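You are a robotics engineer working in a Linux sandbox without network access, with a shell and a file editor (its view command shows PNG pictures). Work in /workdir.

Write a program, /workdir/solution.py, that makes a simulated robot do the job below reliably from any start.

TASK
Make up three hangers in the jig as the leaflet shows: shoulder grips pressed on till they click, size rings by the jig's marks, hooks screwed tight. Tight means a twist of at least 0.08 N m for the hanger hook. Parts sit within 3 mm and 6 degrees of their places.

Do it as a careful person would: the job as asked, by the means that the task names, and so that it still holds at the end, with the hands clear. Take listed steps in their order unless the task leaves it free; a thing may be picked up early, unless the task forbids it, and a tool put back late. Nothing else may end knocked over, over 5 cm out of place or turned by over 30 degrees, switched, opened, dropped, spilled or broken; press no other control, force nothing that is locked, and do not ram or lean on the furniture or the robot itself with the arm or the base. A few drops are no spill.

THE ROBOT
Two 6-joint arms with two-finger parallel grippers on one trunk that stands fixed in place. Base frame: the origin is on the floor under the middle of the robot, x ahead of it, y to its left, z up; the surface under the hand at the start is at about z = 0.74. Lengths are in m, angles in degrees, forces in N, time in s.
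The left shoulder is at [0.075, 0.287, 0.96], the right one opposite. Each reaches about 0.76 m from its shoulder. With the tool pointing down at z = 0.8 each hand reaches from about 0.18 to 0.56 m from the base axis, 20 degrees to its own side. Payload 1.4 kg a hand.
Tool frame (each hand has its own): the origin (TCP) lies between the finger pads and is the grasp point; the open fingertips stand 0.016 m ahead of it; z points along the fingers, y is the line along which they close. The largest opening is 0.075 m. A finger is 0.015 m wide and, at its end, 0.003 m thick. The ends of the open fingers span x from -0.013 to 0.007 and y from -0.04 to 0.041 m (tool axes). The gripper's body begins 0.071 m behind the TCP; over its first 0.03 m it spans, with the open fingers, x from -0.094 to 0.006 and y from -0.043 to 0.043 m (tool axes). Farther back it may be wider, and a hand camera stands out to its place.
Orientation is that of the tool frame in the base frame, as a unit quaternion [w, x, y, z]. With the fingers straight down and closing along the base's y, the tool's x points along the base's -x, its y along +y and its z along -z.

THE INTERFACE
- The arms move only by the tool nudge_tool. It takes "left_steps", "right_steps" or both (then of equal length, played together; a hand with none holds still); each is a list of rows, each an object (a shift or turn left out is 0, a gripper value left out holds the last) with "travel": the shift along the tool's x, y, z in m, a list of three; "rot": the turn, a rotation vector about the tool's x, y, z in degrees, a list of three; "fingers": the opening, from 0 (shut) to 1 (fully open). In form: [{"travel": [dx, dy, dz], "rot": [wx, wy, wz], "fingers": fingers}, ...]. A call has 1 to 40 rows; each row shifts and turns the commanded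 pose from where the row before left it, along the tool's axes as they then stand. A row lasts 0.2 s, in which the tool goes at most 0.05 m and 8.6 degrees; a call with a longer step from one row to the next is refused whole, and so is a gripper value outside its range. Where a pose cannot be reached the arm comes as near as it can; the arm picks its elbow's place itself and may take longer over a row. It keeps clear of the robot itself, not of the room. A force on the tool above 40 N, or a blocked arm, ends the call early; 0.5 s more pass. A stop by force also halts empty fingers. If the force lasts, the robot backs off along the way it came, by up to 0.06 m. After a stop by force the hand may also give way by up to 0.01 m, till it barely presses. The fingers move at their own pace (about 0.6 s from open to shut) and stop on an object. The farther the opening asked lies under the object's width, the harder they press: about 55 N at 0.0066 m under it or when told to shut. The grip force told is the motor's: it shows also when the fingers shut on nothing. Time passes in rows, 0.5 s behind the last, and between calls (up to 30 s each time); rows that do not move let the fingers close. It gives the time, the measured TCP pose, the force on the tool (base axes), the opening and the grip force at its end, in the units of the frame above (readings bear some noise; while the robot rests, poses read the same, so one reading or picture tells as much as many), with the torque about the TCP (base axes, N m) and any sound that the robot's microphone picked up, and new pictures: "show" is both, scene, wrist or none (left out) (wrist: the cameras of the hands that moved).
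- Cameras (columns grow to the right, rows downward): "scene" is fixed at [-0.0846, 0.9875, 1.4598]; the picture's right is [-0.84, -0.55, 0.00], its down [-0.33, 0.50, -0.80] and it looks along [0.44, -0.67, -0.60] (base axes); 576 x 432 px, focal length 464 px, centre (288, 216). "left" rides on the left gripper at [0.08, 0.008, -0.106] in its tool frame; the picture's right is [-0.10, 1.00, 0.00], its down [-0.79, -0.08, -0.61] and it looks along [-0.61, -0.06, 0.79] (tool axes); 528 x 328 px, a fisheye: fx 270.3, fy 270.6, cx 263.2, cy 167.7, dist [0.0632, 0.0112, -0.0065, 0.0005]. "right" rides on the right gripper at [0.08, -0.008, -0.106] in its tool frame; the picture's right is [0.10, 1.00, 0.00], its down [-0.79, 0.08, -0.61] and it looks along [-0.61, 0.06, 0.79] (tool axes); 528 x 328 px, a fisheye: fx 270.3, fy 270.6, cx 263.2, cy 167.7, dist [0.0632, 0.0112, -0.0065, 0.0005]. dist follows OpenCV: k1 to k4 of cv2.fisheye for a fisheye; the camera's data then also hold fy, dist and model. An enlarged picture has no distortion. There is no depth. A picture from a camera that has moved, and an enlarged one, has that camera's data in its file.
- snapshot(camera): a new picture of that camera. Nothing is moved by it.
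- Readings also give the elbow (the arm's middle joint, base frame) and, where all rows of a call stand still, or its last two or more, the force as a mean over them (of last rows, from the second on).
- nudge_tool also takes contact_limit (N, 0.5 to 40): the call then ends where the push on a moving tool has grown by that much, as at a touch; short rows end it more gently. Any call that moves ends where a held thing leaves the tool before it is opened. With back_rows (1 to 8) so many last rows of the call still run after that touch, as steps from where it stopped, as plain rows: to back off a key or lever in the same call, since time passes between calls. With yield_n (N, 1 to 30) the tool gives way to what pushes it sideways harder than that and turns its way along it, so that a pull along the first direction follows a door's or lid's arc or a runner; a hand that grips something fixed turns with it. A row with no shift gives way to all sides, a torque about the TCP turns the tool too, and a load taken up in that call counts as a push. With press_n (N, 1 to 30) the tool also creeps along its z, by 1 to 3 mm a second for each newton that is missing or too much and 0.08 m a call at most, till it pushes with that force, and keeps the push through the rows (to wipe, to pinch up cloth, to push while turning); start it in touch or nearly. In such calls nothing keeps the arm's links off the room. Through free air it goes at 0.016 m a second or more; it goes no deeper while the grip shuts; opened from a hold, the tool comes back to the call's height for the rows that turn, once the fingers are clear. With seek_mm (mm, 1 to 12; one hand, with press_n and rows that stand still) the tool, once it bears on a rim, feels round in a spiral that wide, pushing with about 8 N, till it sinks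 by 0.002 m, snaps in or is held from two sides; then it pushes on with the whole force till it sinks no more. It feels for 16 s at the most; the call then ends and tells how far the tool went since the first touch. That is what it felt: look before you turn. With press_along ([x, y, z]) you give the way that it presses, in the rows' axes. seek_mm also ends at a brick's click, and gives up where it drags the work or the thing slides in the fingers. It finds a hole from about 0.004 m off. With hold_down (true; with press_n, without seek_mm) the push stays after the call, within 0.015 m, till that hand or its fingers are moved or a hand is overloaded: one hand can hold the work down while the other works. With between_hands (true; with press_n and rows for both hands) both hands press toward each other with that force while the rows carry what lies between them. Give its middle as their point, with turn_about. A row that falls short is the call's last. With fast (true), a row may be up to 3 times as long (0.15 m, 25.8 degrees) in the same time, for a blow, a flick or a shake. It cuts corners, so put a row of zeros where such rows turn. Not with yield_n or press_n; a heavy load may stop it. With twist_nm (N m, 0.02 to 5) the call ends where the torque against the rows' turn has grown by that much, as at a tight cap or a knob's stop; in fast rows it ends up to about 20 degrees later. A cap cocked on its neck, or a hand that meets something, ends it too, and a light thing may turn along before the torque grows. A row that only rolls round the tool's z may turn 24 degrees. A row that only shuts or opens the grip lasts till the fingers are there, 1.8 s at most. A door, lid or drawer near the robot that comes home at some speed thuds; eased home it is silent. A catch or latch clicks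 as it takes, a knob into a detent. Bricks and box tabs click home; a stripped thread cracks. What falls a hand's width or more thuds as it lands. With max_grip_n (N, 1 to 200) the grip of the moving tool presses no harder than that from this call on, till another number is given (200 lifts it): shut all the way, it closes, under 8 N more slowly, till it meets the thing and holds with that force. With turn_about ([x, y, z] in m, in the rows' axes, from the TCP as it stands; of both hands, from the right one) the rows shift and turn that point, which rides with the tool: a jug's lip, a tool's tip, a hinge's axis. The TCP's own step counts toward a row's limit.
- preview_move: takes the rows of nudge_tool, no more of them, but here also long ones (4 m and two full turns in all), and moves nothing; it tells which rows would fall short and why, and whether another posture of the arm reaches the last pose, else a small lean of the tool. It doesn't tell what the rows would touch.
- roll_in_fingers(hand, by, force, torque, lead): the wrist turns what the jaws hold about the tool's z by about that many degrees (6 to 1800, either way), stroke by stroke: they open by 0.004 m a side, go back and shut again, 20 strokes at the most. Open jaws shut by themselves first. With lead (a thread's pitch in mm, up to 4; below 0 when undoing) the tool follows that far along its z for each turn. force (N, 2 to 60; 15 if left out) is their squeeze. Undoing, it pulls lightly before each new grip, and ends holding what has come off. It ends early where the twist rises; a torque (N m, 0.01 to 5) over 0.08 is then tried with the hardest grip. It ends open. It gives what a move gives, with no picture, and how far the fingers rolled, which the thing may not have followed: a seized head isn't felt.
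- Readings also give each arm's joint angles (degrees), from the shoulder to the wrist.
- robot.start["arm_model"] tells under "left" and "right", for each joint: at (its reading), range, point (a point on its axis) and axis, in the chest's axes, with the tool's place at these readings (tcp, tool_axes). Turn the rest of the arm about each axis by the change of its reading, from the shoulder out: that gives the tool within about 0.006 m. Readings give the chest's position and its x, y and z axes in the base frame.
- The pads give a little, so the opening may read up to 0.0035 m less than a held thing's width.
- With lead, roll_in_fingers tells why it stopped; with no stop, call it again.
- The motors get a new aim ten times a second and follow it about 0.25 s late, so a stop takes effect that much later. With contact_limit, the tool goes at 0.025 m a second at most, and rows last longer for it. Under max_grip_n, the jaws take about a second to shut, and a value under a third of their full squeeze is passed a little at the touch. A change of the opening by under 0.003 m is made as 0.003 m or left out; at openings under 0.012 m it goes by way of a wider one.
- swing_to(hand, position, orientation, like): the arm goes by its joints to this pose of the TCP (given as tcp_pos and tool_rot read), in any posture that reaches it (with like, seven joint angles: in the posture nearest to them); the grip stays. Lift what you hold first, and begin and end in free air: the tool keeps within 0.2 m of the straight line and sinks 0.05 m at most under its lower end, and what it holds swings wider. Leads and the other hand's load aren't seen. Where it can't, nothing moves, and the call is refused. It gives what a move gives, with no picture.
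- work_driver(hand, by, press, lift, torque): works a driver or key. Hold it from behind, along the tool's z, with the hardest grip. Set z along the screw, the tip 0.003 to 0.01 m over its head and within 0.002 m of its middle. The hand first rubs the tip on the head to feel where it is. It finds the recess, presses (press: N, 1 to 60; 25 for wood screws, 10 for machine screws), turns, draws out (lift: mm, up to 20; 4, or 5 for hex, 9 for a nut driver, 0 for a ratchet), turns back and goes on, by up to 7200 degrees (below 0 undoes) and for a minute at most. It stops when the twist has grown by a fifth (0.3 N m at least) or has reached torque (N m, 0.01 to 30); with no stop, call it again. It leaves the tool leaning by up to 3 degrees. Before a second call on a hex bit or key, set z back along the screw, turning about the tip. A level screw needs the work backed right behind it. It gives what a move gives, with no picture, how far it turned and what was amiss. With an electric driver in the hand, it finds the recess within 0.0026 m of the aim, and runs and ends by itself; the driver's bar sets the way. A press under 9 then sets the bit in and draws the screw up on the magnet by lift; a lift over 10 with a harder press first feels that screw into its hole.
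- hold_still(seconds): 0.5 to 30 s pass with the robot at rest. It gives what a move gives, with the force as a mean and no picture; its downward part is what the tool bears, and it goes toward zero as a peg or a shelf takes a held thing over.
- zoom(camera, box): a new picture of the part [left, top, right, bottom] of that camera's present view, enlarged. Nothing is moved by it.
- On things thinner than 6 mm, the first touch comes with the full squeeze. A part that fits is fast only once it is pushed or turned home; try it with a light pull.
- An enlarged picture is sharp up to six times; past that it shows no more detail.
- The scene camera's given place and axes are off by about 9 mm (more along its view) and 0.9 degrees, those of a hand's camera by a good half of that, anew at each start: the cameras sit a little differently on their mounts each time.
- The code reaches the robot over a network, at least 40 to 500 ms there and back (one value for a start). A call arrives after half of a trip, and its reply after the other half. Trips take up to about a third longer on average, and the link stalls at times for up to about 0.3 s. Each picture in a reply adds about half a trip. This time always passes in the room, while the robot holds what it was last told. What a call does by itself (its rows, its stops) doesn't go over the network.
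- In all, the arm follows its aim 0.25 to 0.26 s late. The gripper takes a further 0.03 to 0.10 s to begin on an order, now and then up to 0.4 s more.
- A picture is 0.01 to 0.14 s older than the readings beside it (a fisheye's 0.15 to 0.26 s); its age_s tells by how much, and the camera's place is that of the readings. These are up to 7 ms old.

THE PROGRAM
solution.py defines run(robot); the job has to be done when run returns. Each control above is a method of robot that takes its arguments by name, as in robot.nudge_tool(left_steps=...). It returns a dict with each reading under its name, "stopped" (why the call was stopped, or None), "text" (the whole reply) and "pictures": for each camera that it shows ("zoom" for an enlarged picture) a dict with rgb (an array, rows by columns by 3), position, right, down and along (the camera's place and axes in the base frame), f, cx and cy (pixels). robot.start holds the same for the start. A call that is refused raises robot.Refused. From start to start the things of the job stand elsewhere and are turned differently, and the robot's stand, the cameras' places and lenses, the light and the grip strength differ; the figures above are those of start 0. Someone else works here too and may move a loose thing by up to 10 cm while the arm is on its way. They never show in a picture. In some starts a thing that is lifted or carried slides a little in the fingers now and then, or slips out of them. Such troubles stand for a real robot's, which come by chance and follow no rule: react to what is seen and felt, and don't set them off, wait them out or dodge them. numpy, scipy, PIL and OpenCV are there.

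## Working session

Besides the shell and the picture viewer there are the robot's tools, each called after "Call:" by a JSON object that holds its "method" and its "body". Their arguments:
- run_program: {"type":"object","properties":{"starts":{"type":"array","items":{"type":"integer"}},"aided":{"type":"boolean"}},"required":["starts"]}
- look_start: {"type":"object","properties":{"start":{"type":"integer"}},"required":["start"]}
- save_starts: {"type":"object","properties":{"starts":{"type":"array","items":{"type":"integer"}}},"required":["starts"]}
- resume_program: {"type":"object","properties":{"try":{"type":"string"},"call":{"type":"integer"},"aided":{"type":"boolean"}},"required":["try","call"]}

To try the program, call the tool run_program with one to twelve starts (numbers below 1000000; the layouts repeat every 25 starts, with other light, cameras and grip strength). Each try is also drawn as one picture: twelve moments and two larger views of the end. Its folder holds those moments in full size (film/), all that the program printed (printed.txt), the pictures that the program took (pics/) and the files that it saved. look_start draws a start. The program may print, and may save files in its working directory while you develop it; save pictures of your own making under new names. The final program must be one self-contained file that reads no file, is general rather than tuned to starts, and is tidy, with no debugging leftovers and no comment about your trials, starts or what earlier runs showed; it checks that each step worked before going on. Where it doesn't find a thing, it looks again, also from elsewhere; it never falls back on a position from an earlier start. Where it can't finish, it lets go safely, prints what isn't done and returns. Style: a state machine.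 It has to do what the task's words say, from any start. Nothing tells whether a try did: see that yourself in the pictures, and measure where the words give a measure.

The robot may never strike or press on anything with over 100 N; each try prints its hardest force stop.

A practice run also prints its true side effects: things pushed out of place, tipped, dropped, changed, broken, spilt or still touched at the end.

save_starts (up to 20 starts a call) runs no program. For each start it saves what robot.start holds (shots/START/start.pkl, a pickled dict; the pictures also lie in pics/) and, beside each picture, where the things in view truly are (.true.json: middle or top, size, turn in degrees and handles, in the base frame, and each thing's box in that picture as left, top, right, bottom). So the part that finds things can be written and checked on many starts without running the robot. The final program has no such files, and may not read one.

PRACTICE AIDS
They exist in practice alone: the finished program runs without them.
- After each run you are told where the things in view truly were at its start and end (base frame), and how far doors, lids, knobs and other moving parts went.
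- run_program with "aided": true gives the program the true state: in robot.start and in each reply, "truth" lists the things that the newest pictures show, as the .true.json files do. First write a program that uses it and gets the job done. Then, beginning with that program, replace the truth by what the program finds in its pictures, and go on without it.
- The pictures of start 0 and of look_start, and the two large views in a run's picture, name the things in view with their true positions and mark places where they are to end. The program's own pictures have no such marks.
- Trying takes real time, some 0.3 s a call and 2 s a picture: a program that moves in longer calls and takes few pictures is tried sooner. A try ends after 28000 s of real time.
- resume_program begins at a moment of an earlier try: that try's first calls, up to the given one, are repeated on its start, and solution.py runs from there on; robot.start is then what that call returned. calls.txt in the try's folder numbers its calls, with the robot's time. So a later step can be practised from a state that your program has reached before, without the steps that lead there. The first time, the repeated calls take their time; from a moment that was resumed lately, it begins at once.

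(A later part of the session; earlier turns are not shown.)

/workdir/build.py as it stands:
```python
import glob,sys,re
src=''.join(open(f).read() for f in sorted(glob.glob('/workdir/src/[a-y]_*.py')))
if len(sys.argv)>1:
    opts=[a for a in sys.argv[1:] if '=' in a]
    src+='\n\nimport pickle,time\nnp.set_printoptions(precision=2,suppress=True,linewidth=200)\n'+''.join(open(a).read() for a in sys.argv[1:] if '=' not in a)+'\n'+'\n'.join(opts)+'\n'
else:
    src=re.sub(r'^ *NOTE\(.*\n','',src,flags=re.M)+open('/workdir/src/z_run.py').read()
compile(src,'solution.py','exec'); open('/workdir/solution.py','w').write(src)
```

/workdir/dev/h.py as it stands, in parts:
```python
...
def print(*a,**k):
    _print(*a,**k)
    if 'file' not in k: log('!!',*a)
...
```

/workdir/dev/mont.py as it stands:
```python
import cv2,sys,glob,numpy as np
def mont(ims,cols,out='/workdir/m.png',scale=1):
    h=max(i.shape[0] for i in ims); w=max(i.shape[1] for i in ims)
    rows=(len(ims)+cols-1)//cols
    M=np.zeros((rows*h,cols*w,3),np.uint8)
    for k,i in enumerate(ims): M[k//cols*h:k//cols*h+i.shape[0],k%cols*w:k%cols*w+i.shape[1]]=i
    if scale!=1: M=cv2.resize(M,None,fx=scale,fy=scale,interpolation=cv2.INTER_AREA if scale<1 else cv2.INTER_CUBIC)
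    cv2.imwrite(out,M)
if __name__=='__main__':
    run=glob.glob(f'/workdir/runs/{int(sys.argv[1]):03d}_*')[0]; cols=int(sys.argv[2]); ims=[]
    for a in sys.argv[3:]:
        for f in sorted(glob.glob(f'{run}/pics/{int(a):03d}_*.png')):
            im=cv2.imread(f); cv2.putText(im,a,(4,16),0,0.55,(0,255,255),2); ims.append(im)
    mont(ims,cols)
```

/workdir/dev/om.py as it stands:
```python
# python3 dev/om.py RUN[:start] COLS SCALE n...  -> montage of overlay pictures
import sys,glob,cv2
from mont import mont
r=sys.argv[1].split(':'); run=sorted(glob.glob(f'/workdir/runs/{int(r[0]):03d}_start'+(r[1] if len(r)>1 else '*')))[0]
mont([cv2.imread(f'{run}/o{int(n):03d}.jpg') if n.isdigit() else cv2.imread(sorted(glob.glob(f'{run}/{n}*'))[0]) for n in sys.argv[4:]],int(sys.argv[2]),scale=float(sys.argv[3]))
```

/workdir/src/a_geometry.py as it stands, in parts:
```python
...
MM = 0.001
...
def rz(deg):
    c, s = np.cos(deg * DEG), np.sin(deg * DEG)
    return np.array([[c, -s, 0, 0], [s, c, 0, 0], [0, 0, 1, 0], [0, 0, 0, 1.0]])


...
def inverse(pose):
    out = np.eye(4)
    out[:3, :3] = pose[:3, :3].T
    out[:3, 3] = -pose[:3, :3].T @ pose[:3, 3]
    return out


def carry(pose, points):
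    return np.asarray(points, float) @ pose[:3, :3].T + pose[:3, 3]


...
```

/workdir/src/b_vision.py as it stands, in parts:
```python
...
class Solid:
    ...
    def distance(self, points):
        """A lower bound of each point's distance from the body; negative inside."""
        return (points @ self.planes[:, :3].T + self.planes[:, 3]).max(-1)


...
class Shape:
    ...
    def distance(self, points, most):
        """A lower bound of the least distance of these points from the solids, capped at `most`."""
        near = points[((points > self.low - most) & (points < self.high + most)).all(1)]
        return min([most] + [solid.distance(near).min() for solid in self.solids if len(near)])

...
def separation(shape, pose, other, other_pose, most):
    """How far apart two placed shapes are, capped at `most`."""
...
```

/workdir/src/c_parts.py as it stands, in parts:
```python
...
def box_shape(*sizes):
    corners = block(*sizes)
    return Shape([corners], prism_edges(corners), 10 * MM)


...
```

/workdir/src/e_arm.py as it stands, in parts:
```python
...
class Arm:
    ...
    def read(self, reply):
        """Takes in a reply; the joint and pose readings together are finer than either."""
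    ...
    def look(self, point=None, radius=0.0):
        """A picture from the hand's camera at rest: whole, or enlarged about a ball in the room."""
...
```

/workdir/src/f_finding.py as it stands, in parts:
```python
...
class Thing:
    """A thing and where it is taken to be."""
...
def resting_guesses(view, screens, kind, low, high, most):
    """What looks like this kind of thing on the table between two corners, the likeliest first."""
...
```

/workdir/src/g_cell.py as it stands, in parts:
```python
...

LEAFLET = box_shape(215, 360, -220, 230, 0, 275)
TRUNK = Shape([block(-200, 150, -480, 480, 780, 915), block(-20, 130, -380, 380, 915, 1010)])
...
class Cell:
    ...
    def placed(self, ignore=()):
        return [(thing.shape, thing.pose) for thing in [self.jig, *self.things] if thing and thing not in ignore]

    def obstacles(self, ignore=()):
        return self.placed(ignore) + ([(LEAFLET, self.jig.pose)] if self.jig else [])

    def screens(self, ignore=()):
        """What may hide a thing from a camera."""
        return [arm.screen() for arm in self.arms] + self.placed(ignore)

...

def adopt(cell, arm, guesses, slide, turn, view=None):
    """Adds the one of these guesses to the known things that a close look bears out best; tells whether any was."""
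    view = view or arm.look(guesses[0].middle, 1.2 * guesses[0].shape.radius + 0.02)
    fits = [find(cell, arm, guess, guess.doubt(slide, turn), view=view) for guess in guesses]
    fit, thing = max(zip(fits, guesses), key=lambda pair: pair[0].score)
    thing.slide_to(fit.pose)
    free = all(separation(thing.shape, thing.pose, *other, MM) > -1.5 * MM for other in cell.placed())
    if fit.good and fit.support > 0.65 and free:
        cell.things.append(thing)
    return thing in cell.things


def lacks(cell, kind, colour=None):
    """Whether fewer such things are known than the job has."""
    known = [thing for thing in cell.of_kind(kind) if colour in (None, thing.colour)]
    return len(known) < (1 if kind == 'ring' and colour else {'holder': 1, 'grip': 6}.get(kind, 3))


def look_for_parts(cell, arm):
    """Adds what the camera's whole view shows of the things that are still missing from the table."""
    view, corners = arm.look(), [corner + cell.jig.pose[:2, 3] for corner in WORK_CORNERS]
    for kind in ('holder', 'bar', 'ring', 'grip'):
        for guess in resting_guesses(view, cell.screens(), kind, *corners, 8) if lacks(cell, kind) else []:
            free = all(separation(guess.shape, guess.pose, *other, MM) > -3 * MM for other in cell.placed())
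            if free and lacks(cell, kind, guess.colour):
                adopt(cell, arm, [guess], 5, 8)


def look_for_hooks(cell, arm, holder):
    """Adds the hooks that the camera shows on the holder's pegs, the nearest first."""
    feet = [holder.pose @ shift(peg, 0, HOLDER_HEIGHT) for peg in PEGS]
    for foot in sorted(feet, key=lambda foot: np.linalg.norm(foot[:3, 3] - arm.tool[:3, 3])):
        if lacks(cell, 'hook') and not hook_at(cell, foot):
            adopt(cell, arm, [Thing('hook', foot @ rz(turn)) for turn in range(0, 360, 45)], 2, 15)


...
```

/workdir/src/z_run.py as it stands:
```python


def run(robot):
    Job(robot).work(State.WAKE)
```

Call:
{"method": "run_program", "body": {"starts": [0,1,7]}}

```text
start 0: the program ran to its end; ended at 163 s after 122 calls; force stops 0; side effects: none; picture: runs/024_start0/film.png
truly, at the start (base frame, m): hanger bar middle [0.416, 0.489, 0.746], turned -177.0 degrees; red size ring middle [0.272, -0.26, 0.747], turned -74.0 degrees; hanger bar middle [0.413, 0.645, 0.746], turned 174.0 degrees; green size ring middle [0.3, -0.168, 0.747], turned 92.0 degrees; hanger bar middle [0.411, -0.052, 0.746], turned 3.0 degrees; yellow size ring middle [0.319, -0.21, 0.747], turned -114.0 degrees; hanger hook middle [0.57, -0.222, 0.794], turned -92.0 degrees; shoulder grip middle [0.246, 0.37, 0.748], turned -170.0 degrees; shoulder grip middle [0.263, 0.311, 0.748], turned 101.0 degrees; hanger hook middle [0.5, -0.22, 0.794], turned -92.0 degrees; shoulder grip middle [0.285, 0.253, 0.748], turned -109.0 degrees; shoulder grip middle [0.246, 0.145, 0.748], turned -146.0 degrees; hanger hook middle [0.43, -0.218, 0.794], turned -92.0 degrees; shoulder grip middle [0.312, 0.183, 0.748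], turned 148.0 degrees; shoulder grip middle [0.256, 0.071, 0.748], turned -119.0 degrees; hook holder middle [0.5, -0.22, 0.751], turned -92.0 degrees
truly, at the end (base frame, m): hanger bar middle [0.416, 0.489, 0.746], turned -177.0 degrees; red size ring middle [0.272, -0.26, 0.747], turned -74.0 degrees; hanger bar middle [0.413, 0.645, 0.746], turned 174.0 degrees; green size ring middle [0.3, -0.168, 0.747], turned 92.0 degrees; hanger bar middle [0.411, -0.052, 0.746], turned 3.0 degrees; yellow size ring middle [0.319, -0.21, 0.747], turned -114.0 degrees; hanger hook middle [0.57, -0.222, 0.794], turned -92.0 degrees; shoulder grip middle [0.246, 0.37, 0.748], turned -170.0 degrees; shoulder grip middle [0.263, 0.311, 0.748], turned 101.0 degrees; hanger hook middle [0.5, -0.22, 0.794], turned -92.0 degrees; shoulder grip middle [0.285, 0.253, 0.748], turned -109.0 degrees; shoulder grip middle [0.246, 0.145, 0.748], turned -146.0 degrees; hanger hook middle [0.43, -0.218, 0.794], turned -92.0 degrees; shoulder grip middle [0.312, 0.183, 0.748], turned 148.0 degrees; shoulder grip middle [0.256, 0.071, 0.748], turned -119.0 degrees; hanger leaflet middle [0.728, 0.227, 0.873], turned -88.0 degrees
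calls 122 cpu 41 done 0

start 1: the program ran to its end; ended at 500 s after 413 calls; force stops 0; side effects: none; picture: runs/024_start1/film.png
truly, at the start (base frame, m): hanger bar middle [0.6, 0.349, 0.746], turned -178.0 degrees; red size ring middle [0.446, -0.389, 0.747], turned 17.0 degrees; hanger bar middle [0.578, 0.48, 0.746], turned 179.0 degrees; green size ring middle [0.392, -0.306, 0.747], turned 146.0 degrees; hanger bar middle [0.573, -0.203, 0.746], turned -1.0 degrees; yellow size ring middle [0.512, -0.426, 0.747], turned -67.0 degrees; hanger hook middle [0.648, -0.313, 0.794], turned -91.0 degrees; shoulder grip middle [0.385, 0.252, 0.748], turned -84.0 degrees; shoulder grip middle [0.436, 0.238, 0.748], turned 166.0 degrees; hanger hook middle [0.578, -0.312, 0.794], turned -91.0 degrees; shoulder grip middle [0.443, 0.091, 0.748], turned -126.0 degrees; shoulder grip middle [0.376, 0.093, 0.748], turned -49.0 degrees; hanger hook middle [0.508, -0.312, 0.794], turned -91.0 degrees; shoulder grip middle [0.406, 0.028, 0.748], turned 171.0 degrees; shoulder grip middle [0.397, -0.022, 0.748], turned 70.0 degrees; hook holder middle [0.578, -0.312, 0.751], turned -91.0 degrees
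truly, at the end (base frame, m): hanger bar middle [0.6, 0.349, 0.746], turned -178.0 degrees; red size ring middle [0.446, -0.389, 0.747], turned 17.0 degrees; hanger bar middle [0.578, 0.48, 0.746], turned 179.0 degrees; green size ring middle [0.392, -0.306, 0.747], turned 146.0 degrees; hanger bar middle [0.573, -0.203, 0.746], turned -1.0 degrees; yellow size ring middle [0.512, -0.426, 0.747], turned -67.0 degrees; hanger hook middle [0.648, -0.313, 0.794], turned -91.0 degrees; shoulder grip middle [0.385, 0.252, 0.748], turned -84.0 degrees; shoulder grip middle [0.436, 0.238, 0.748], turned 166.0 degrees; hanger hook middle [0.578, -0.312, 0.794], turned -91.0 degrees; shoulder grip middle [0.443, 0.091, 0.748], turned -126.0 degrees; shoulder grip middle [0.376, 0.093, 0.748], turned -49.0 degrees; hanger hook middle [0.508, -0.312, 0.794], turned -91.0 degrees; shoulder grip middle [0.406, 0.028, 0.748], turned 171.0 degrees; shoulder grip middle [0.397, -0.022, 0.748], turned 70.0 degrees; hanger leaflet middle [0.901, 0.044, 0.873], turned -88.0 degrees
SURVEY: not all are found: grip
SURVEY: not all are found: grip
SURVEY: not all are found: grip
calls 413 cpu 113 done 0

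start 7: the program ran to its end; ended at 148 s after 124 calls; force stops 0; side effects: none; picture: runs/024_start7/film.png
truly, at the start (base frame, m): hanger bar middle [0.425, 0.654, 0.746], turned 180.0 degrees; red size ring middle [0.313, -0.017, 0.747], turned -133.0 degrees; hanger bar middle [0.437, 0.78, 0.746], turned -179.0 degrees; green size ring middle [0.318, -0.103, 0.747], turned 131.0 degrees; hanger bar middle [0.416, 0.092, 0.746], turned 1.0 degrees; yellow size ring middle [0.388, -0.08, 0.747], turned -159.0 degrees; hanger hook middle [0.604, -0.016, 0.794], turned -90.0 degrees; shoulder grip middle [0.271, 0.477, 0.748], turned -1.0 degrees; shoulder grip middle [0.268, 0.542, 0.748], turned 107.0 degrees; hanger hook middle [0.534, -0.016, 0.794], turned -90.0 degrees; shoulder grip middle [0.295, 0.323, 0.748], turned -152.0 degrees; shoulder grip middle [0.229, 0.402, 0.748], turned 126.0 degrees; hanger hook middle [0.464, -0.015, 0.794], turned -90.0 degrees; shoulder grip middle [0.291, 0.39, 0.748], turned -139.0 degrees; shoulder grip middle [0.281, 0.249, 0.748], turned -81.0 degrees; scrap tray middle [0.42, -0.47, 0.755], turned -90.0 degrees
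truly, at the end (base frame, m): hanger bar middle [0.425, 0.654, 0.746], turned 180.0 degrees; red size ring middle [0.313, -0.017, 0.747], turned -133.0 degrees; hanger bar middle [0.437, 0.78, 0.746], turned -179.0 degrees; green size ring middle [0.318, -0.103, 0.747], turned 131.0 degrees; hanger bar middle [0.416, 0.092, 0.746], turned 1.0 degrees; yellow size ring middle [0.388, -0.08, 0.747], turned -159.0 degrees; hanger hook middle [0.604, -0.016, 0.794], turned -90.0 degrees; shoulder grip middle [0.271, 0.477, 0.748], turned -1.0 degrees; shoulder grip middle [0.268, 0.542, 0.748], turned 107.0 degrees; hanger hook middle [0.534, -0.016, 0.794], turned -90.0 degrees; shoulder grip middle [0.295, 0.323, 0.748], turned -152.0 degrees; shoulder grip middle [0.229, 0.402, 0.748], turned 126.0 degrees; hanger hook middle [0.464, -0.015, 0.794], turned -90.0 degrees; shoulder grip middle [0.291, 0.39, 0.748], turned -139.0 degrees; shoulder grip middle [0.281, 0.249, 0.748], turned -81.0 degrees; hook holder middle [0.534, -0.016, 0.751], turned -90.0 degrees
calls 124 cpu 46 done 0
```

```bash
cd /workdir && cat runs/024_start0/log.txt; echo; head -90 runs/024_start1/log.txt | cut -c1-100
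```

```text
WAKE call 0 cpu 0 [the bar of the far hanger] 
CHOOSE call 6 cpu 1 [the bar of the far hanger] 
LOCATE call 6 cpu 1 [the bar of the far hanger] 
  o1 c11 l jig 0.87/699/0.94/0 | 0.1 -0.0 0.2 -1.3 0.6 -0.0
  o2 c18 r jig 0.85/700/0.97/1 | 0.4 11.9 4.6 -0.3 -0.5 3.5
CHOOSE call 18 cpu 4 [the bar of the far hanger] 
SURVEY call 18 cpu 4 [the bar of the far hanger] 
  o3 c21 r jig 0.91/700/0.99/2 | -0.8 -4.1 -8.0 -0.8 0.2 0.3
  o4 c23 r holder 0.46/369/0.00/90 BAD | -0.4 3.0 1.0 -0.1 4.0 3.3
  o5 c24 r holder 0.45/369/0.11/96 BAD | -1.6 1.7 1.7 0.8 4.1 3.3
  o6 c25 r holder 0.31/369/0.11/13 BAD | 0.4 -1.8 0.5 0.2 1.5 3.2
  o7 c26 r holder 0.86/196/0.80/1 | 2.9 0.3 -1.0 0.1 0.2 1.6
  o8 c27 r bar 0.96/629/0.93/2 | -2.2 1.4 -0.3 -0.5 0.2 -0.8
  o9 c28 r bar 0.40/340/0.12/4 BAD | 9.8 3.5 0.1 -0.0 -0.0 -0.9
  o10 c29 r bar 0.96/558/0.74/6 | 5.6 10.0 -0.0 0.2 -0.4 -2.6
  o11 c30 r bar 0.40/359/0.08/17 BAD | -18.3 2.0 -1.0 -0.1 0.6 0.9
  o12 c31 r ring 0.96/255/0.99/1 | -0.5 -0.7 -0.7 -0.0 0.1 0.4
  o13 c32 r ring 0.95/256/0.99/0 | -0.6 -0.7 -0.4 -0.0 0.1 3.2
  o14 c33 r grip 0.84/262/0.76/9 | -2.2 -5.9 -1.2 -0.8 0.0 -5.3
  o15 c34 r grip 0.89/236/0.78/2 | -0.7 -1.1 -1.0 -0.2 -0.1 -0.6
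  o16 c35 r grip 0.89/228/0.91/6 | -2.6 -1.6 -1.0 -0.1 0.5 -12.3
  o17 c36 r grip 0.75/264/0.67/2 | -2.2 -3.5 -0.6 -0.1 0.2 -5.9
  o18 c37 r grip 0.25/278/0.87/1 BAD | 1.1 -2.8 -0.1 -0.0 0.0 3.5
  crept 0.22259145470092098
  o19 c40 r grip 0.50/251/0.86/20 | -10.9 -11.1 -0.4 0.8 -1.1 0.9
  o20 c41 r grip 0.31/242/0.98/19 BAD | 17.6 11.5 1.6 0.2 -0.2 1.2
  o21 c42 r grip 0.28/278/0.00/5 BAD | -9.1 -1.8 -2.0 -0.2 0.1 0.9
  o22 c47 l jig 0.68/699/0.98/4 | 4.1 -10.1 -1.8 -1.2 0.2 0.1
  o23 c49 l grip 0.84/240/0.96/1 | 0.5 0.2 -0.2 -0.2 0.2 -3.2
  o24 c50 l grip 0.43/255/0.67/15 BAD | 18.9 2.5 0.6 0.3 0.0 1.2
  o25 c51 l grip 1.00/50/0.00/0 BAD | 2.2 0.9 0.0 -0.0 0.0 2.6
  o26 c52 l grip 0.96/56/0.00/1 BAD | 3.9 -1.7 -0.0 -0.0 -0.0 -0.9
  o27 c53 l grip 0.58/172/0.96/16 | 16.3 -10.7 0.6 0.2 -0.0 0.4
  o28 c54 l grip 0.28/194/0.00/1 BAD | 3.5 -1.5 -0.1 0.0 0.0 0.9
  o29 c57 l jig 0.80/700/0.97/5 | 2.4 0.4 -1.0 0.8 -0.1 -0.3
  o30 c59 l bar 0.89/560/0.90/0 | 0.1 1.7 0.1 0.1 0.2 -0.3
  o31 c60 l grip 0.63/218/0.89/21 | 15.7 -4.0 -0.2 -1.4 0.1 -6.4
  o32 c61 l grip 0.31/225/0.78/16 BAD | 19.3 -4.1 0.1 0.2 0.1 0.3
  o33 c62 l grip 0.49/224/0.69/16 BAD | 18.9 3.4 0.5 0.2 -0.2 1.3
  o34 c63 l grip 0.27/250/0.11/3 BAD | 1.2 0.5 0.2 0.0 0.7 -1.9
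  o35 c64 l grip 0.30/211/0.98/16 BAD | 19.2 0.9 0.3 0.0 -0.6 -0.0
  o36 c65 l grip 0.37/227/0.73/16 BAD | 19.1 -5.4 0.2 -0.0 -0.2 -0.1
  o37 c66 l grip 0.14/241/0.22/4 BAD | 3.5 -1.5 -0.4 -0.1 -0.2 -15.3
  o38 c69 l jig 0.86/700/0.98/1 | -0.2 -0.2 -0.2 -0.0 -0.1 -0.1
  o39 c71 l grip 0.77/236/0.98/2 | -0.6 0.2 -0.2 -0.3 0.2 8.7
  o40 c76 r jig 0.93/700/0.97/2 | 3.0 0.2 2.1 0.1 -0.2 -0.1
  o41 c80 r jig 0.90/700/0.97/1 | 2.6 0.4 1.1 0.0 -0.5 0.1
  o42 c82 r ring 0.95/255/0.99/1 | 0.2 2.0 -0.3 -0.0 -0.0 4.6
  o43 c85 r holder 0.86/351/0.89/5 | -0.2 0.8 -2.7 -0.3 -0.0 -0.0
  o44 c86 r hook 0.45/259/0.54/1 BAD | 0.3 0.0 0.0 0.2 -1.2 1.6
  o45 c86 r hook 0.44/279/0.58/0 BAD | 0.0 -0.1 0.1 -0.1 -0.6 -1.4
  o46 c86 r hook 0.79/276/0.84/1 | -0.3 -0.2 0.5 0.0 -0.0 0.4
  o47 c86 r hook 0.50/250/0.61/1 | 0.0 -0.2 -0.0 -0.7 -0.1 -13.2
  o48 c86 r hook 0.48/255/0.51/5 BAD | 1.0 0.2 -0.2 0.7 -3.1 1.3
  o49 c86 r hook 0.44/275/0.59/0 BAD | -0.1 -0.1 0.1 -0.0 -0.0 0.7
  o50 c86 r hook 0.91/273/0.93/1 | -0.3 -0.2 0.5 -0.0 -0.0 0.6
  o51 c86 r hook 0.56/251/0.68/2 | 0.3 -0.0 -0.1 0.2 -0.9 -20.2
  o52 c87 r hook 0.37/235/0.54/4 BAD | 1.5 0.2 -0.5 1.6 -2.3 -3.6
  o53 c87 r hook 0.40/237/0.64/3 BAD | 1.1 -0.0 -0.2 0.5 -2.2 2.8
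  o54 c87 r hook 0.76/247/0.86/1 | -0.2 -0.3 0.5 -0.0 -0.1 0.1
  o55 c87 r hook 0.43/236/0.61/5 BAD | 0.4 -0.4 0.2 -2.3 -2.6 -4.3
  o56 c87 r hook 0.33/229/0.54/1 BAD | 0.8 -0.0 -0.2 0.7 -1.2 -0.9
  o57 c87 r hook 0.51/248/0.68/8 | -0.4 -0.3 0.3 -0.6 4.1 11.9
  o58 c87 r hook 0.90/247/0.95/1 | -0.2 -0.3 0.5 -0.0 -0.0 0.4
  o59 c87 r hook 0.52/230/0.68/4 | 1.2 -0.2 -0.5 -0.3 -2.1 -15.1
  o60 c88 r hook 0.44/248/0.61/0 BAD | 0.4 -0.3 0.2 -0.0 -0.1 3.9
  o61 c88 r hook 0.53/241/0.62/1 | 0.9 -0.2 -0.0 0.2 -0.6 13.2
  o62 c88 r hook 0.88/246/0.89/1 | -0.2 -0.4 0.6 -0.0 0.0 0.5
  o63 c88 r hook 0.60/220/0.70/2 | 1.4 -0.3 -0.3 -0.6 -1.3 -7.9
  o64 c88 r hook 0.47/220/0.66/0 BAD | 0.4 -0.3 0.2 0.1 0.0 1.0
  o65 c88 r hook 0.56/235/0.67/2 | 0.3 -0.3 0.0 0.0 1.1 14.9
  o66 c88 r hook 0.95/255/0.93/1 | -0.2 -0.4 0.6 -0.0 0.0 0.4
  o67 c88 r hook 0.61/241/0.69/3 | 1.7 -0.2 -0.4 0.1 -2.0 -13.5
CHOOSE call 88 cpu 34 [the bar of the far hanger] 
READ_MARKS call 88 cpu 34 [the bar of the far hanger] 
  o68 c93 l jig 0.87/700/0.93/1 | -1.4 -0.9 -0.3 0.0 0.2 -0.0
  o69 c97 l jig 0.83/698/0.97/1 | -0.2 0.9 -0.1 0.1 0.0 0.1
  crept 0.23736195508646224
  o70 c103 l jig 0.84/700/0.95/0 | 0.1 -0.5 -0.0 -0.0 0.0 -0.0
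  crept 0.25986146339215177
  o71 c111 r jig 0.88/700/0.91/4 | 0.9 -0.9 -1.1 -0.1 0.3 -0.1
  o72 c115 r jig 0.87/700/0.90/2 | -0.4 0.1 -0.2 -0.1 -0.0 0.2
  crept 0.28133587981657304
  o73 c121 r jig 0.88/700/0.90/2 | 0.7 -0.6 -0.7 -0.1 0.0 -0.1
  marks {'yellow': (1722, -90), 'green': (1705, -20), 'red': (1409, 50)}
CHOOSE call 122 cpu 41 [the bar of the far hanger] 
PICK call 122 cpu 41 [the bar of the far hanger] bar at 0.411 0.433 left w5 final tilt 26>64
!! calls 122 cpu 41 done 0

WAKE call 0 cpu 0 [the bar of the far hanger] 
CHOOSE call 6 cpu 1 [the bar of the far hanger] 
LOCATE call 6 cpu 1 [the bar of the far hanger] 
  o1 c11 l jig 0.90/700/0.96/0 | 0.0 -0.1 9.6 -0.4 -1.4 0.0
  o2 c18 r jig 0.86/700/0.98/1 | -20.0 0.3 0.4 2.1 1.5 -2.1
CHOOSE call 18 cpu 4 [the bar of the far hanger] 
SURVEY call 18 cpu 4 [the bar of the far hanger] 
  o3 c21 r jig 0.90/700/0.96/4 | -8.3 -0.8 4.4 0.4 -0.3 -0.0
  o4 c23 r holder 0.83/272/0.89/0 | 1.8 1.4 0.2 0.0 0.1 1.9
  o5 c24 r bar 0.94/512/0.90/4 | 4.1 1.4 0.6 -0.7 -0.0 -0.3
  o6 c25 r bar 0.32/338/0.07/4 BAD | -3.2 1.3 -0.2 -0.0 0.8 -0.3
  o7 c26 r ring 0.95/257/0.89/0 | 0.8 1.0 0.1 -0.1 0.0 -1.9
  o8 c27 r ring 0.97/256/0.97/1 | 2.6 -0.1 0.1 -0.1 0.2 -2.9
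  o9 c28 r grip 0.38/248/0.69/2 BAD | -0.7 6.3 0.4 -0.1 0.3 -2.2
  o10 c29 r grip 0.32/298/0.87/12 BAD | 7.5 13.8 0.7 -0.0 0.1 -7.5
  o11 c30 r grip 0.95/216/0.67/2 | 0.2 5.4 0.0 0.2 -0.0 -6.4
  o12 c31 r grip 0.38/253/0.67/12 BAD | 15.4 1.7 0.3 -0.1 0.3 9.6
  o13 c32 r grip 0.41/251/0.44/19 BAD | 16.0 12.6 1.0 -0.1 0.1 -4.7
  o14 c33 r grip 0.28/215/0.49/1 BAD | 0.2 3.6 0.1 -0.1 0.2 4.5
  o15 c34 r grip 0.25/272/0.47/4 BAD | -1.7 8.1 -0.1 0.3 0.2 -2.5
  o16 c37 r jig 0.88/700/0.96/5 | 1.6 -1.4 -0.1 0.1 -0.1 -0.2
  o17 c39 r bar 0.96/129/0.00/1 BAD | 2.9 1.6 0.1 0.1 -0.1 -0.1
  o18 c40 r grip 0.85/241/0.67/1 | 0.8 -2.0 -0.2 0.1 -0.1 8.3
  o19 c41 r grip 0.88/249/0.76/4 | 1.6 1.0 -0.5 -0.1 -0.1 13.6
  o20 c42 r grip 0.35/248/0.71/1 BAD | -3.3 -0.2 0.2 -0.2 0.2 -5.4
  o21 c43 r grip 0.54/251/0.40/8 BAD | -5.7 -3.3 0.0 0.2 -1.0 0.8
  o22 c44 r grip 0.88/198/0.63/3 | -1.2 -1.9 0.3 0.3 0.5 -3.4
  o23 c45 r grip 0.36/278/0.00/1 BAD | 3.4 2.1 -0.3 0.0 -0.4 1.1
  o24 c46 r grip 0.28/222/0.56/10 BAD | 5.2 12.9 0.7 -0.4 0.1 -2.1
  o25 c47 r grip 0.48/159/0.00/0 BAD | -0.7 -0.0 0.0 0.1 0.1 4.5
  o26 c52 l jig 0.89/700/0.95/5 | 8.1 -2.2 -4.4 0.8 0.1 -0.2
  o27 c54 l bar 0.97/643/0.94/2 | 4.6 2.5 0.4 -0.2 0.2 -0.6
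  o28 c55 l bar 0.94/514/0.88/1 | 1.1 1.1 0.1 0.4 0.1 2.0
  o29 c56 l grip 0.49/229/0.62/10 BAD | 14.1 0.0 0.7 -0.2 -0.1 -5.3
  o30 c57 l grip 0.36/245/0.73/13 BAD | 17.4 -1.2 0.5 -0.1 -0.1 5.8
  o31 c58 l grip 0.34/244/0.60/1 BAD | -1.3 0.1 0.0 -0.2 -0.2 3.3
  o32 c61 l jig 0.85/700/0.95/2 | -1.6 -0.7 -1.0 0.1 0.1 0.0
  o33 c63 l ring 0.89/240/0.85/1 | 1.8 1.8 0.5 0.1 0.0 -1.8
  o34 c64 l grip 0.93/247/0.71/1 | -0.5 2.0 -0.4 0.2 0.0 -2.0
  o35 c65 l grip 0.46/252/0.87/1 BAD | 0.5 1.8 -0.1 0.2 0.0 -6.3
  o36 c66 l grip 0.28/270/0.76/4 BAD | 8.9 -3.1 0.4 -0.2 0.2 -2.4
  o37 c67 l grip 0.96/67/0.00/0 BAD | 1.1 -0.1 0.0 0.2 -0.1 -1.4
  o38 c68 l grip 0.96/78/0.00/1 BAD | 0.6 -0.3 -0.1 -0.2 -0.1 -6.5
  o39 c69 l grip 0.25/174/0.00/5 BAD | -0.2 -10.5 0.1 0.1 -0.0 1.4
  o40 c70 l grip 0.21/126/0.33/3 BAD | 5.0 -1.3 -0.2 -0.2 0.6 2.8
  o41 c75 r jig 0.89/700/0.97/2 | 1.2 -0.9 1.5 0.1 -0.1 -0.1
  o42 c77 r grip 0.29/278/0.87/5 BAD | 3.7 9.6 0.0 0.1 0.3 -6.1
  o43 c78 r grip 0.30/267/0.64/1 BAD | -0.1 -0.7 -0.0 0.2 0.1 -4.4
  o44 c79 r grip 0.37/167/0.97/18 BAD | 17.2 7.5 0.1 -0.0 -0.8 4.1
  o45 c80 r grip 0.30/269/0.44/0 BAD | 0.3 0.5 0.1 0.0 -0.2 4.1
  o46 c81 r grip 0.38/241/0.58/7 BAD | -3.2 11.8 0.3 -0.1 -0.5 -1.8
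  o47 c84 r jig 0.90/700/0.91/2 | -1.5 -0.4 0.6 0.1 0.2 -0.0
  o48 c90 l jig 0.88/700/0.93/1 | -0.4 -0.1 0.7 -0.1 -0.0 0.0
  o49 c92 l grip 0.53/250/0.91/2 | -2.2 -0.6 -0.1 -0.1 0.3 -8.9
  o50 c93 l grip 0.40/241/0.33/4 BAD | -7.9 4.2 -0.4 -0.0 0.3 -3.2
  o51 c94 l grip 0.93/37/0.00/1 BAD | 0.7 -0.5 0.0 -0.0 0.0 -6.5
  o52 c95 l grip 1.00/52/0.00/1 BAD | 1.4 -3.6 -0.0 0.0 0.1 -1.3
  o53 c98 l jig 0.94/317/0.91/10 | -3.8 3.0 -0.7 0.3 0.1 -0.1
  o54 c100 l grip 0.25/249/0.82/7 BAD | 8.4 -10.0 0.3 -0.0 0.1 -4.2
  o55 c101 l grip 0.31/248/0.51/7 BAD | 5.6 -8.2 0.6 0.5 -0.4 -0.4
  o56 c102 l grip 0.40/241/0.67/1 BAD | 0.4 -1.7 0.4 -0.0 -0.4 -0.3
  crept 0.2239347727957488
  o57 c109 r jig 0.90/511/0.92/5 | -2.9 -1.1 -0.0 -0.1 -0.0 0.1
  o58 c115 l jig 0.84/700/0.97/3 | 1.1 -1.1 0.2 -0.1 0.1 0.1
  o59 c117 l grip 0.54/224/0.91/7 | 10.6 4.1 0.7 -0.1 -0.1 5.0
  o60 c118 l grip 0.36/225/0.96/23 BAD | 16.4 -16.6 0.5 -0.2 -0.1 -5.1
  o61 c119 l grip 0.39/229/0.98/13 BAD | 16.2 5.8 0.2 -0.1 -0.5 4.1
  o62 c120 l grip 0.34/209/0.98/18 BAD | 18.4 -7.6 0.4 0.1 -0.5 4.4
  o63 c123 l jig 0.90/366/0.88/7 | -3.3 -0.2 -0.7 0.3 -0.0 -0.3
  o64 c127 l jig 0.90/699/0.95/4 | 0.6 0.3 -0.6 -0.1 0.1 0.2
  o65 c129 l grip 0.39/249/0.87/13 BAD | 13.6 9.0 0.8 0.4 -0.3 -3.0
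  o66 c130 l grip 0.44/223/0.69/17 BAD | 19.1 6.2 0.5 0.0 0.1 4.5
  o67 c131 l grip 0.38/249/0.67/6 BAD | 6.5 -8.1 0.7 0.1 0.2 4.4
  o68 c132 l grip 0.41/150/0.97/21 BAD | 20.2 6.5 -0.0 -0.1 -0.6 4.1
  o69 c137 r holder 0.87/271/0.78/0 | -0.7 1.3 -0.4 -0.0 0.1 0.0
  o70 c138 r hook 0.61/249/0.75/1 | 0.7 -0.2 -0.2 -0.9 -0.5 -1.6
  o71 c138 r hook 0.52/276/0.53/0 | 0.5 -0.2 -0.0 -0.7 -0.1 6.2
  o72 c138 r hook 0.93/271/0.90/0 | 0.2 -0.1 0.4 -0.0 -0.1 0.6
  o73 c138 r hook 0.51/270/0.57/0 | 0.4 -0.2 0.0 -0.6 0.4 -3.3
  o74 c138 r hook 0.53/213/0.73/0 | 0.6 -0.3 -0.1 -0.9 -0.3 2.0
  o75 c138 r hook 0.51/258/0.55/1 | 0.7 -0.3 -0.1 -1.1 -0.7 3.9
  o76 c138 r hook 0.79/271/0.84/1 | 0.2 -0.1 0.5 0.0 -0.1 0.5
  o77 c138 r hook 0.48/254/0.56/1 BAD | 0.3 -0.3 0.1 -0.9 0.4 -3.0
  o78 c139 r hook 0.49/185/0.69/0 BAD | 0.8 -0.2 -0.2 -0.6 -0.3 1.6
  o79 c139 r hook 0.48/239/0.60/0 BAD | 0.7 -0.1 -0.1 -0.3 -0.1 -3.2
  o80 c139 r hook 0.93/254/0.98/0 | 0.4 -0.1 0.2 0.0 -0.1 0.5
  o81 c139 r hook 0.49/238/0.56/3 BAD | 1.2 0.1 -0.0 1.3 -1.9 -6.6
  o82 c139 r hook 0.48/196/0.73/0 BAD | 0.9 -0.2 -0.2 -0.7 -0.3 1.6
  o83 c139 r hook 0.47/241/0.62/0 BAD | 0.6 -0.0 -0.1 0.3 0.2 3.7
  o84 c139 r hook 0.79/252/0.87/0 | 0.4 -0.1 0.2 0.1 -0.0 0.1
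```

```bash
cd /workdir && rm -f m.png; python3 dev/om.py 24:1 5 0.5 9 10 12 13 14 20 21 23 25 29 35 36 37 42 43 49 54 56 59 65; cp m.png m2.png; python3 - <<'E'
import sys,glob,cv2; sys.path.insert(0,'dev')
from mont import mont
fs=sorted(glob.glob('runs/024_start1/pics/*_left.png')+glob.glob('runs/024_start1/pics/*_right.png'))[2:11]
print(fs)
mont([cv2.imread(f) for f in fs],3,scale=.9)
E
```

```text
['runs/024_start1/pics/011_left.png', 'runs/024_start1/pics/020_right.png', 'runs/024_start1/pics/027_right.png', 'runs/024_start1/pics/045_right.png', 'runs/024_start1/pics/064_left.png', 'runs/024_start1/pics/074_left.png', 'runs/024_start1/pics/091_right.png', 'runs/024_start1/pics/101_right.png', 'runs/024_start1/pics/109_left.png']
```

View /workdir/m2.png

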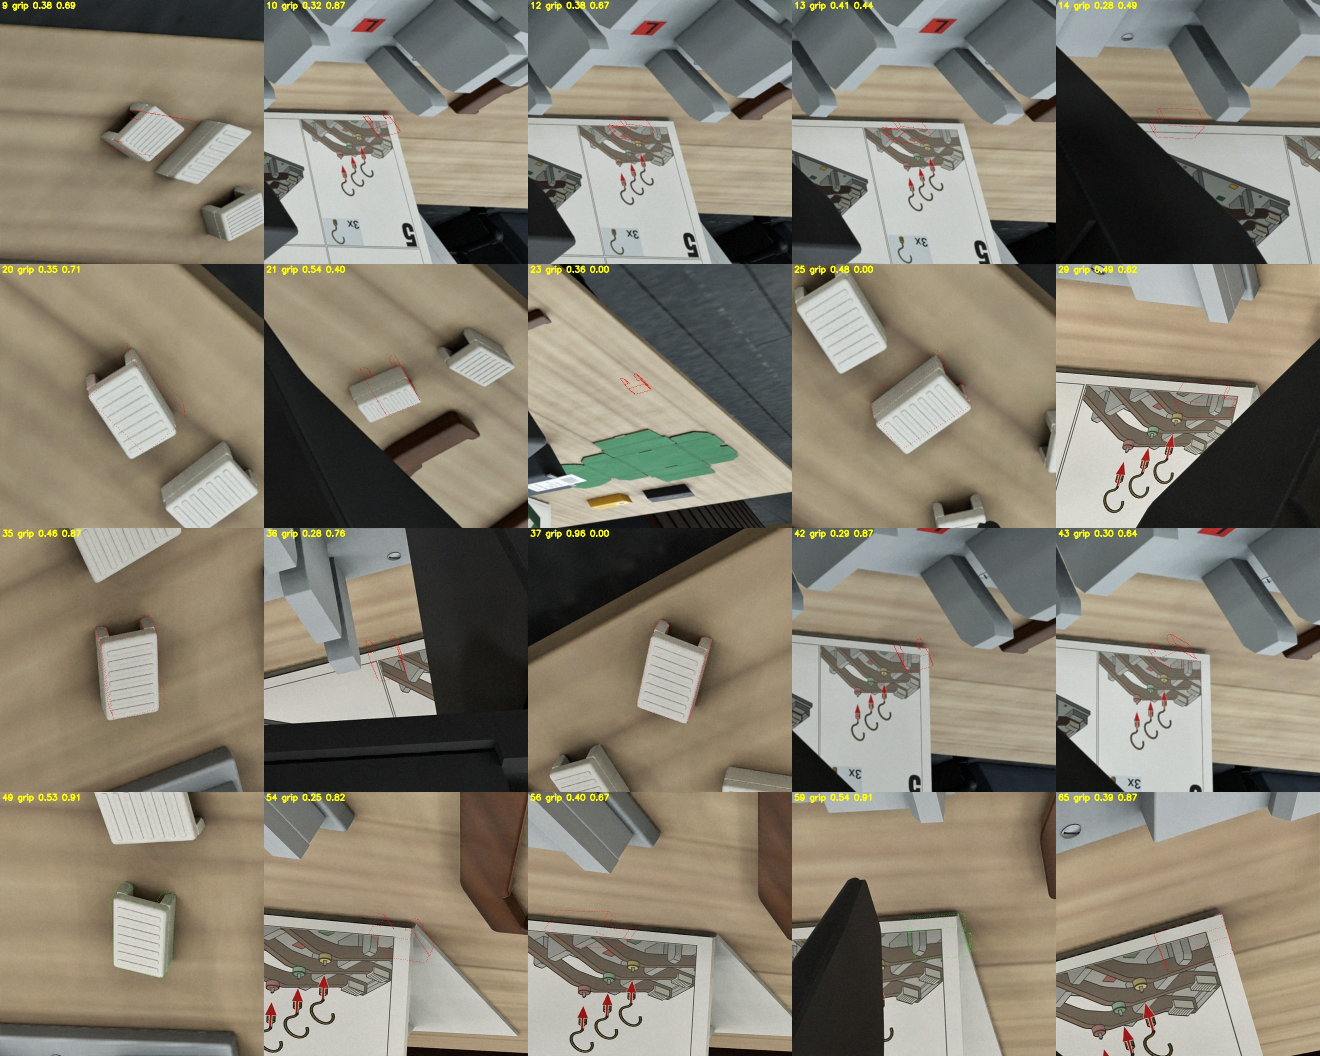

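View /workdir/m.png

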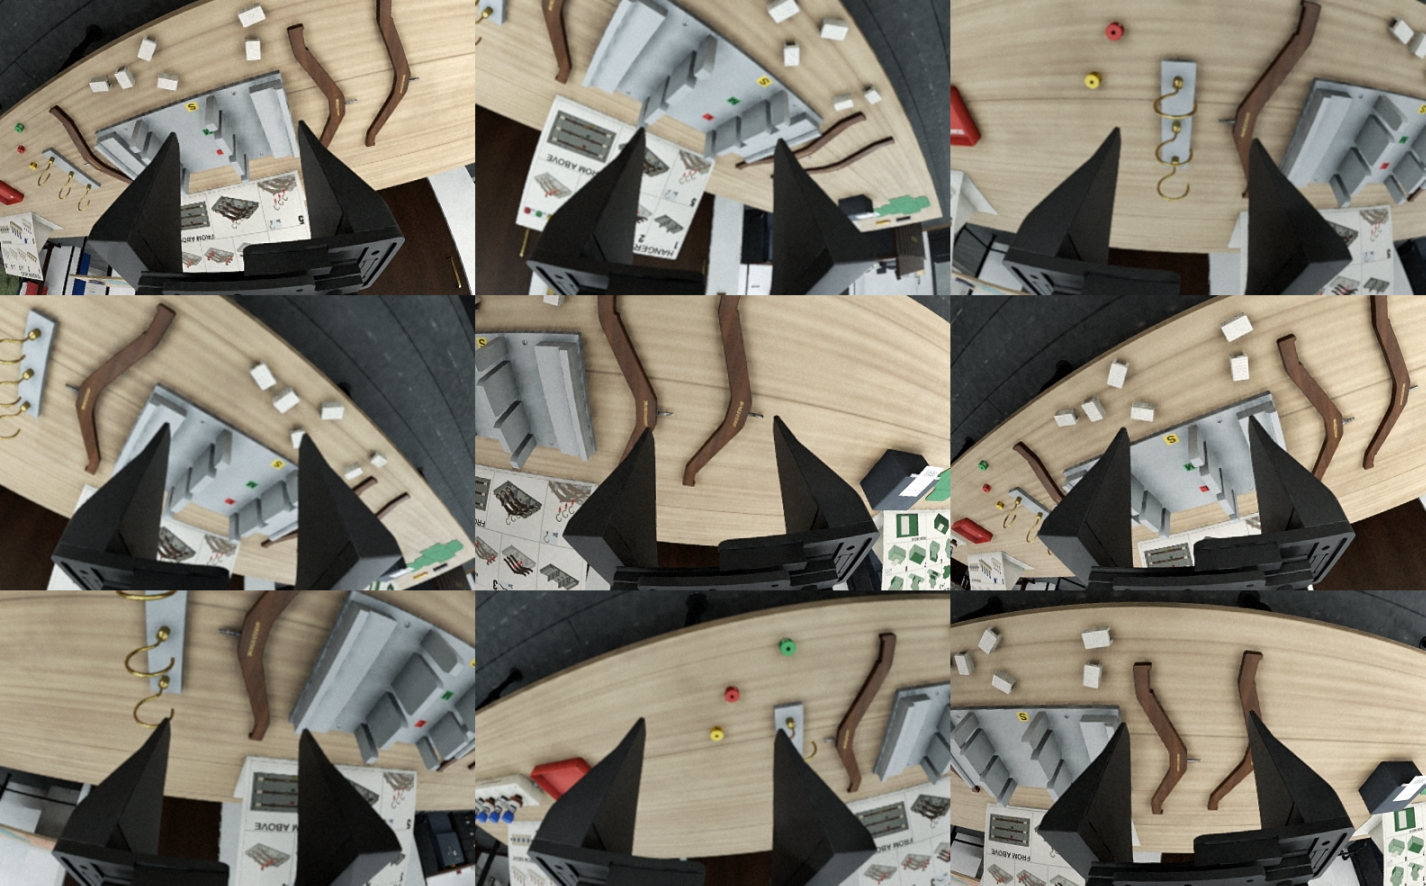

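```bash
cd /workdir && python3 - <<'E'
p='/workdir/src/g_cell.py'; s=open(p).read()
s=s.replace("LEAFLET = box_shape(215, 360, -220, 230, 0, 275)","LEAFLET = box_shape(205, 380, -250, 250, 0, 275)")
s=s.replace('''    free = all(separation(thing.shape, thing.pose, *other, MM) > -1.5 * MM for other in cell.placed())
    if fit.good and fit.support > 0.65 and free:
''','''    if fit.good and fit.support > 0.68 and stands_alone(cell, thing):
''')
s=s.replace('''def adopt(cell, arm, guesses, slide, turn, view=None):
    """Adds the one of these guesses to the known things that a close look bears out best; tells whether any was."""
    view = view or arm.look(guesses[0].middle, 1.2 * guesses[0].shape.radius + 0.02)
''','''def stands_alone(cell, thing):
    """Whether no known thing is where this one would be."""
    return all(shape.distance(carry(inverse(pose), [thing.middle]), 5 * MM) >= 5 * MM for shape, pose in cell.obstacles())


def adopt(cell, arm, guess, turns, slide, turn):
    """Adds a guess to the known things if a close look bears it out, at whichever of these turns fits best."""
    view = arm.look(guess.middle, 1.2 * guess.shape.radius + 0.02)
    guesses = [Thing(guess.kind, guess.pose @ rz(by), guess.colour) for by in turns]
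''')
s=s.replace('''        cell.things.append(thing)
    return thing in cell.things
''','''        cell.things.append(thing)
''')
old=s[s.index("        for guess in resting_guesses(view, cell.screens(), kind"):s.index("def look_for_hooks")]
s=s.replace(old,'''        screens = cell.screens() + [(LEAFLET, cell.jig.pose)]
        for guess in resting_guesses(view, screens, kind, *corners, 8) if lacks(cell, kind) else []:
            if lacks(cell, kind, guess.colour) and stands_alone(cell, guess):
                adopt(cell, arm, guess, range(0, 180, 45) if kind == 'grip' else [0], 5, 15 if kind == 'grip' else 8)


''')
s=s.replace("adopt(cell, arm, [Thing('hook', foot @ rz(turn)) for turn in range(0, 360, 45)], 2, 15)","adopt(cell, arm, Thing('hook', foot), range(0, 360, 45), 2, 15)")
open(p,'w').write(s)
E
python3 build.py dev/h.py
```

```text
(no output)
```

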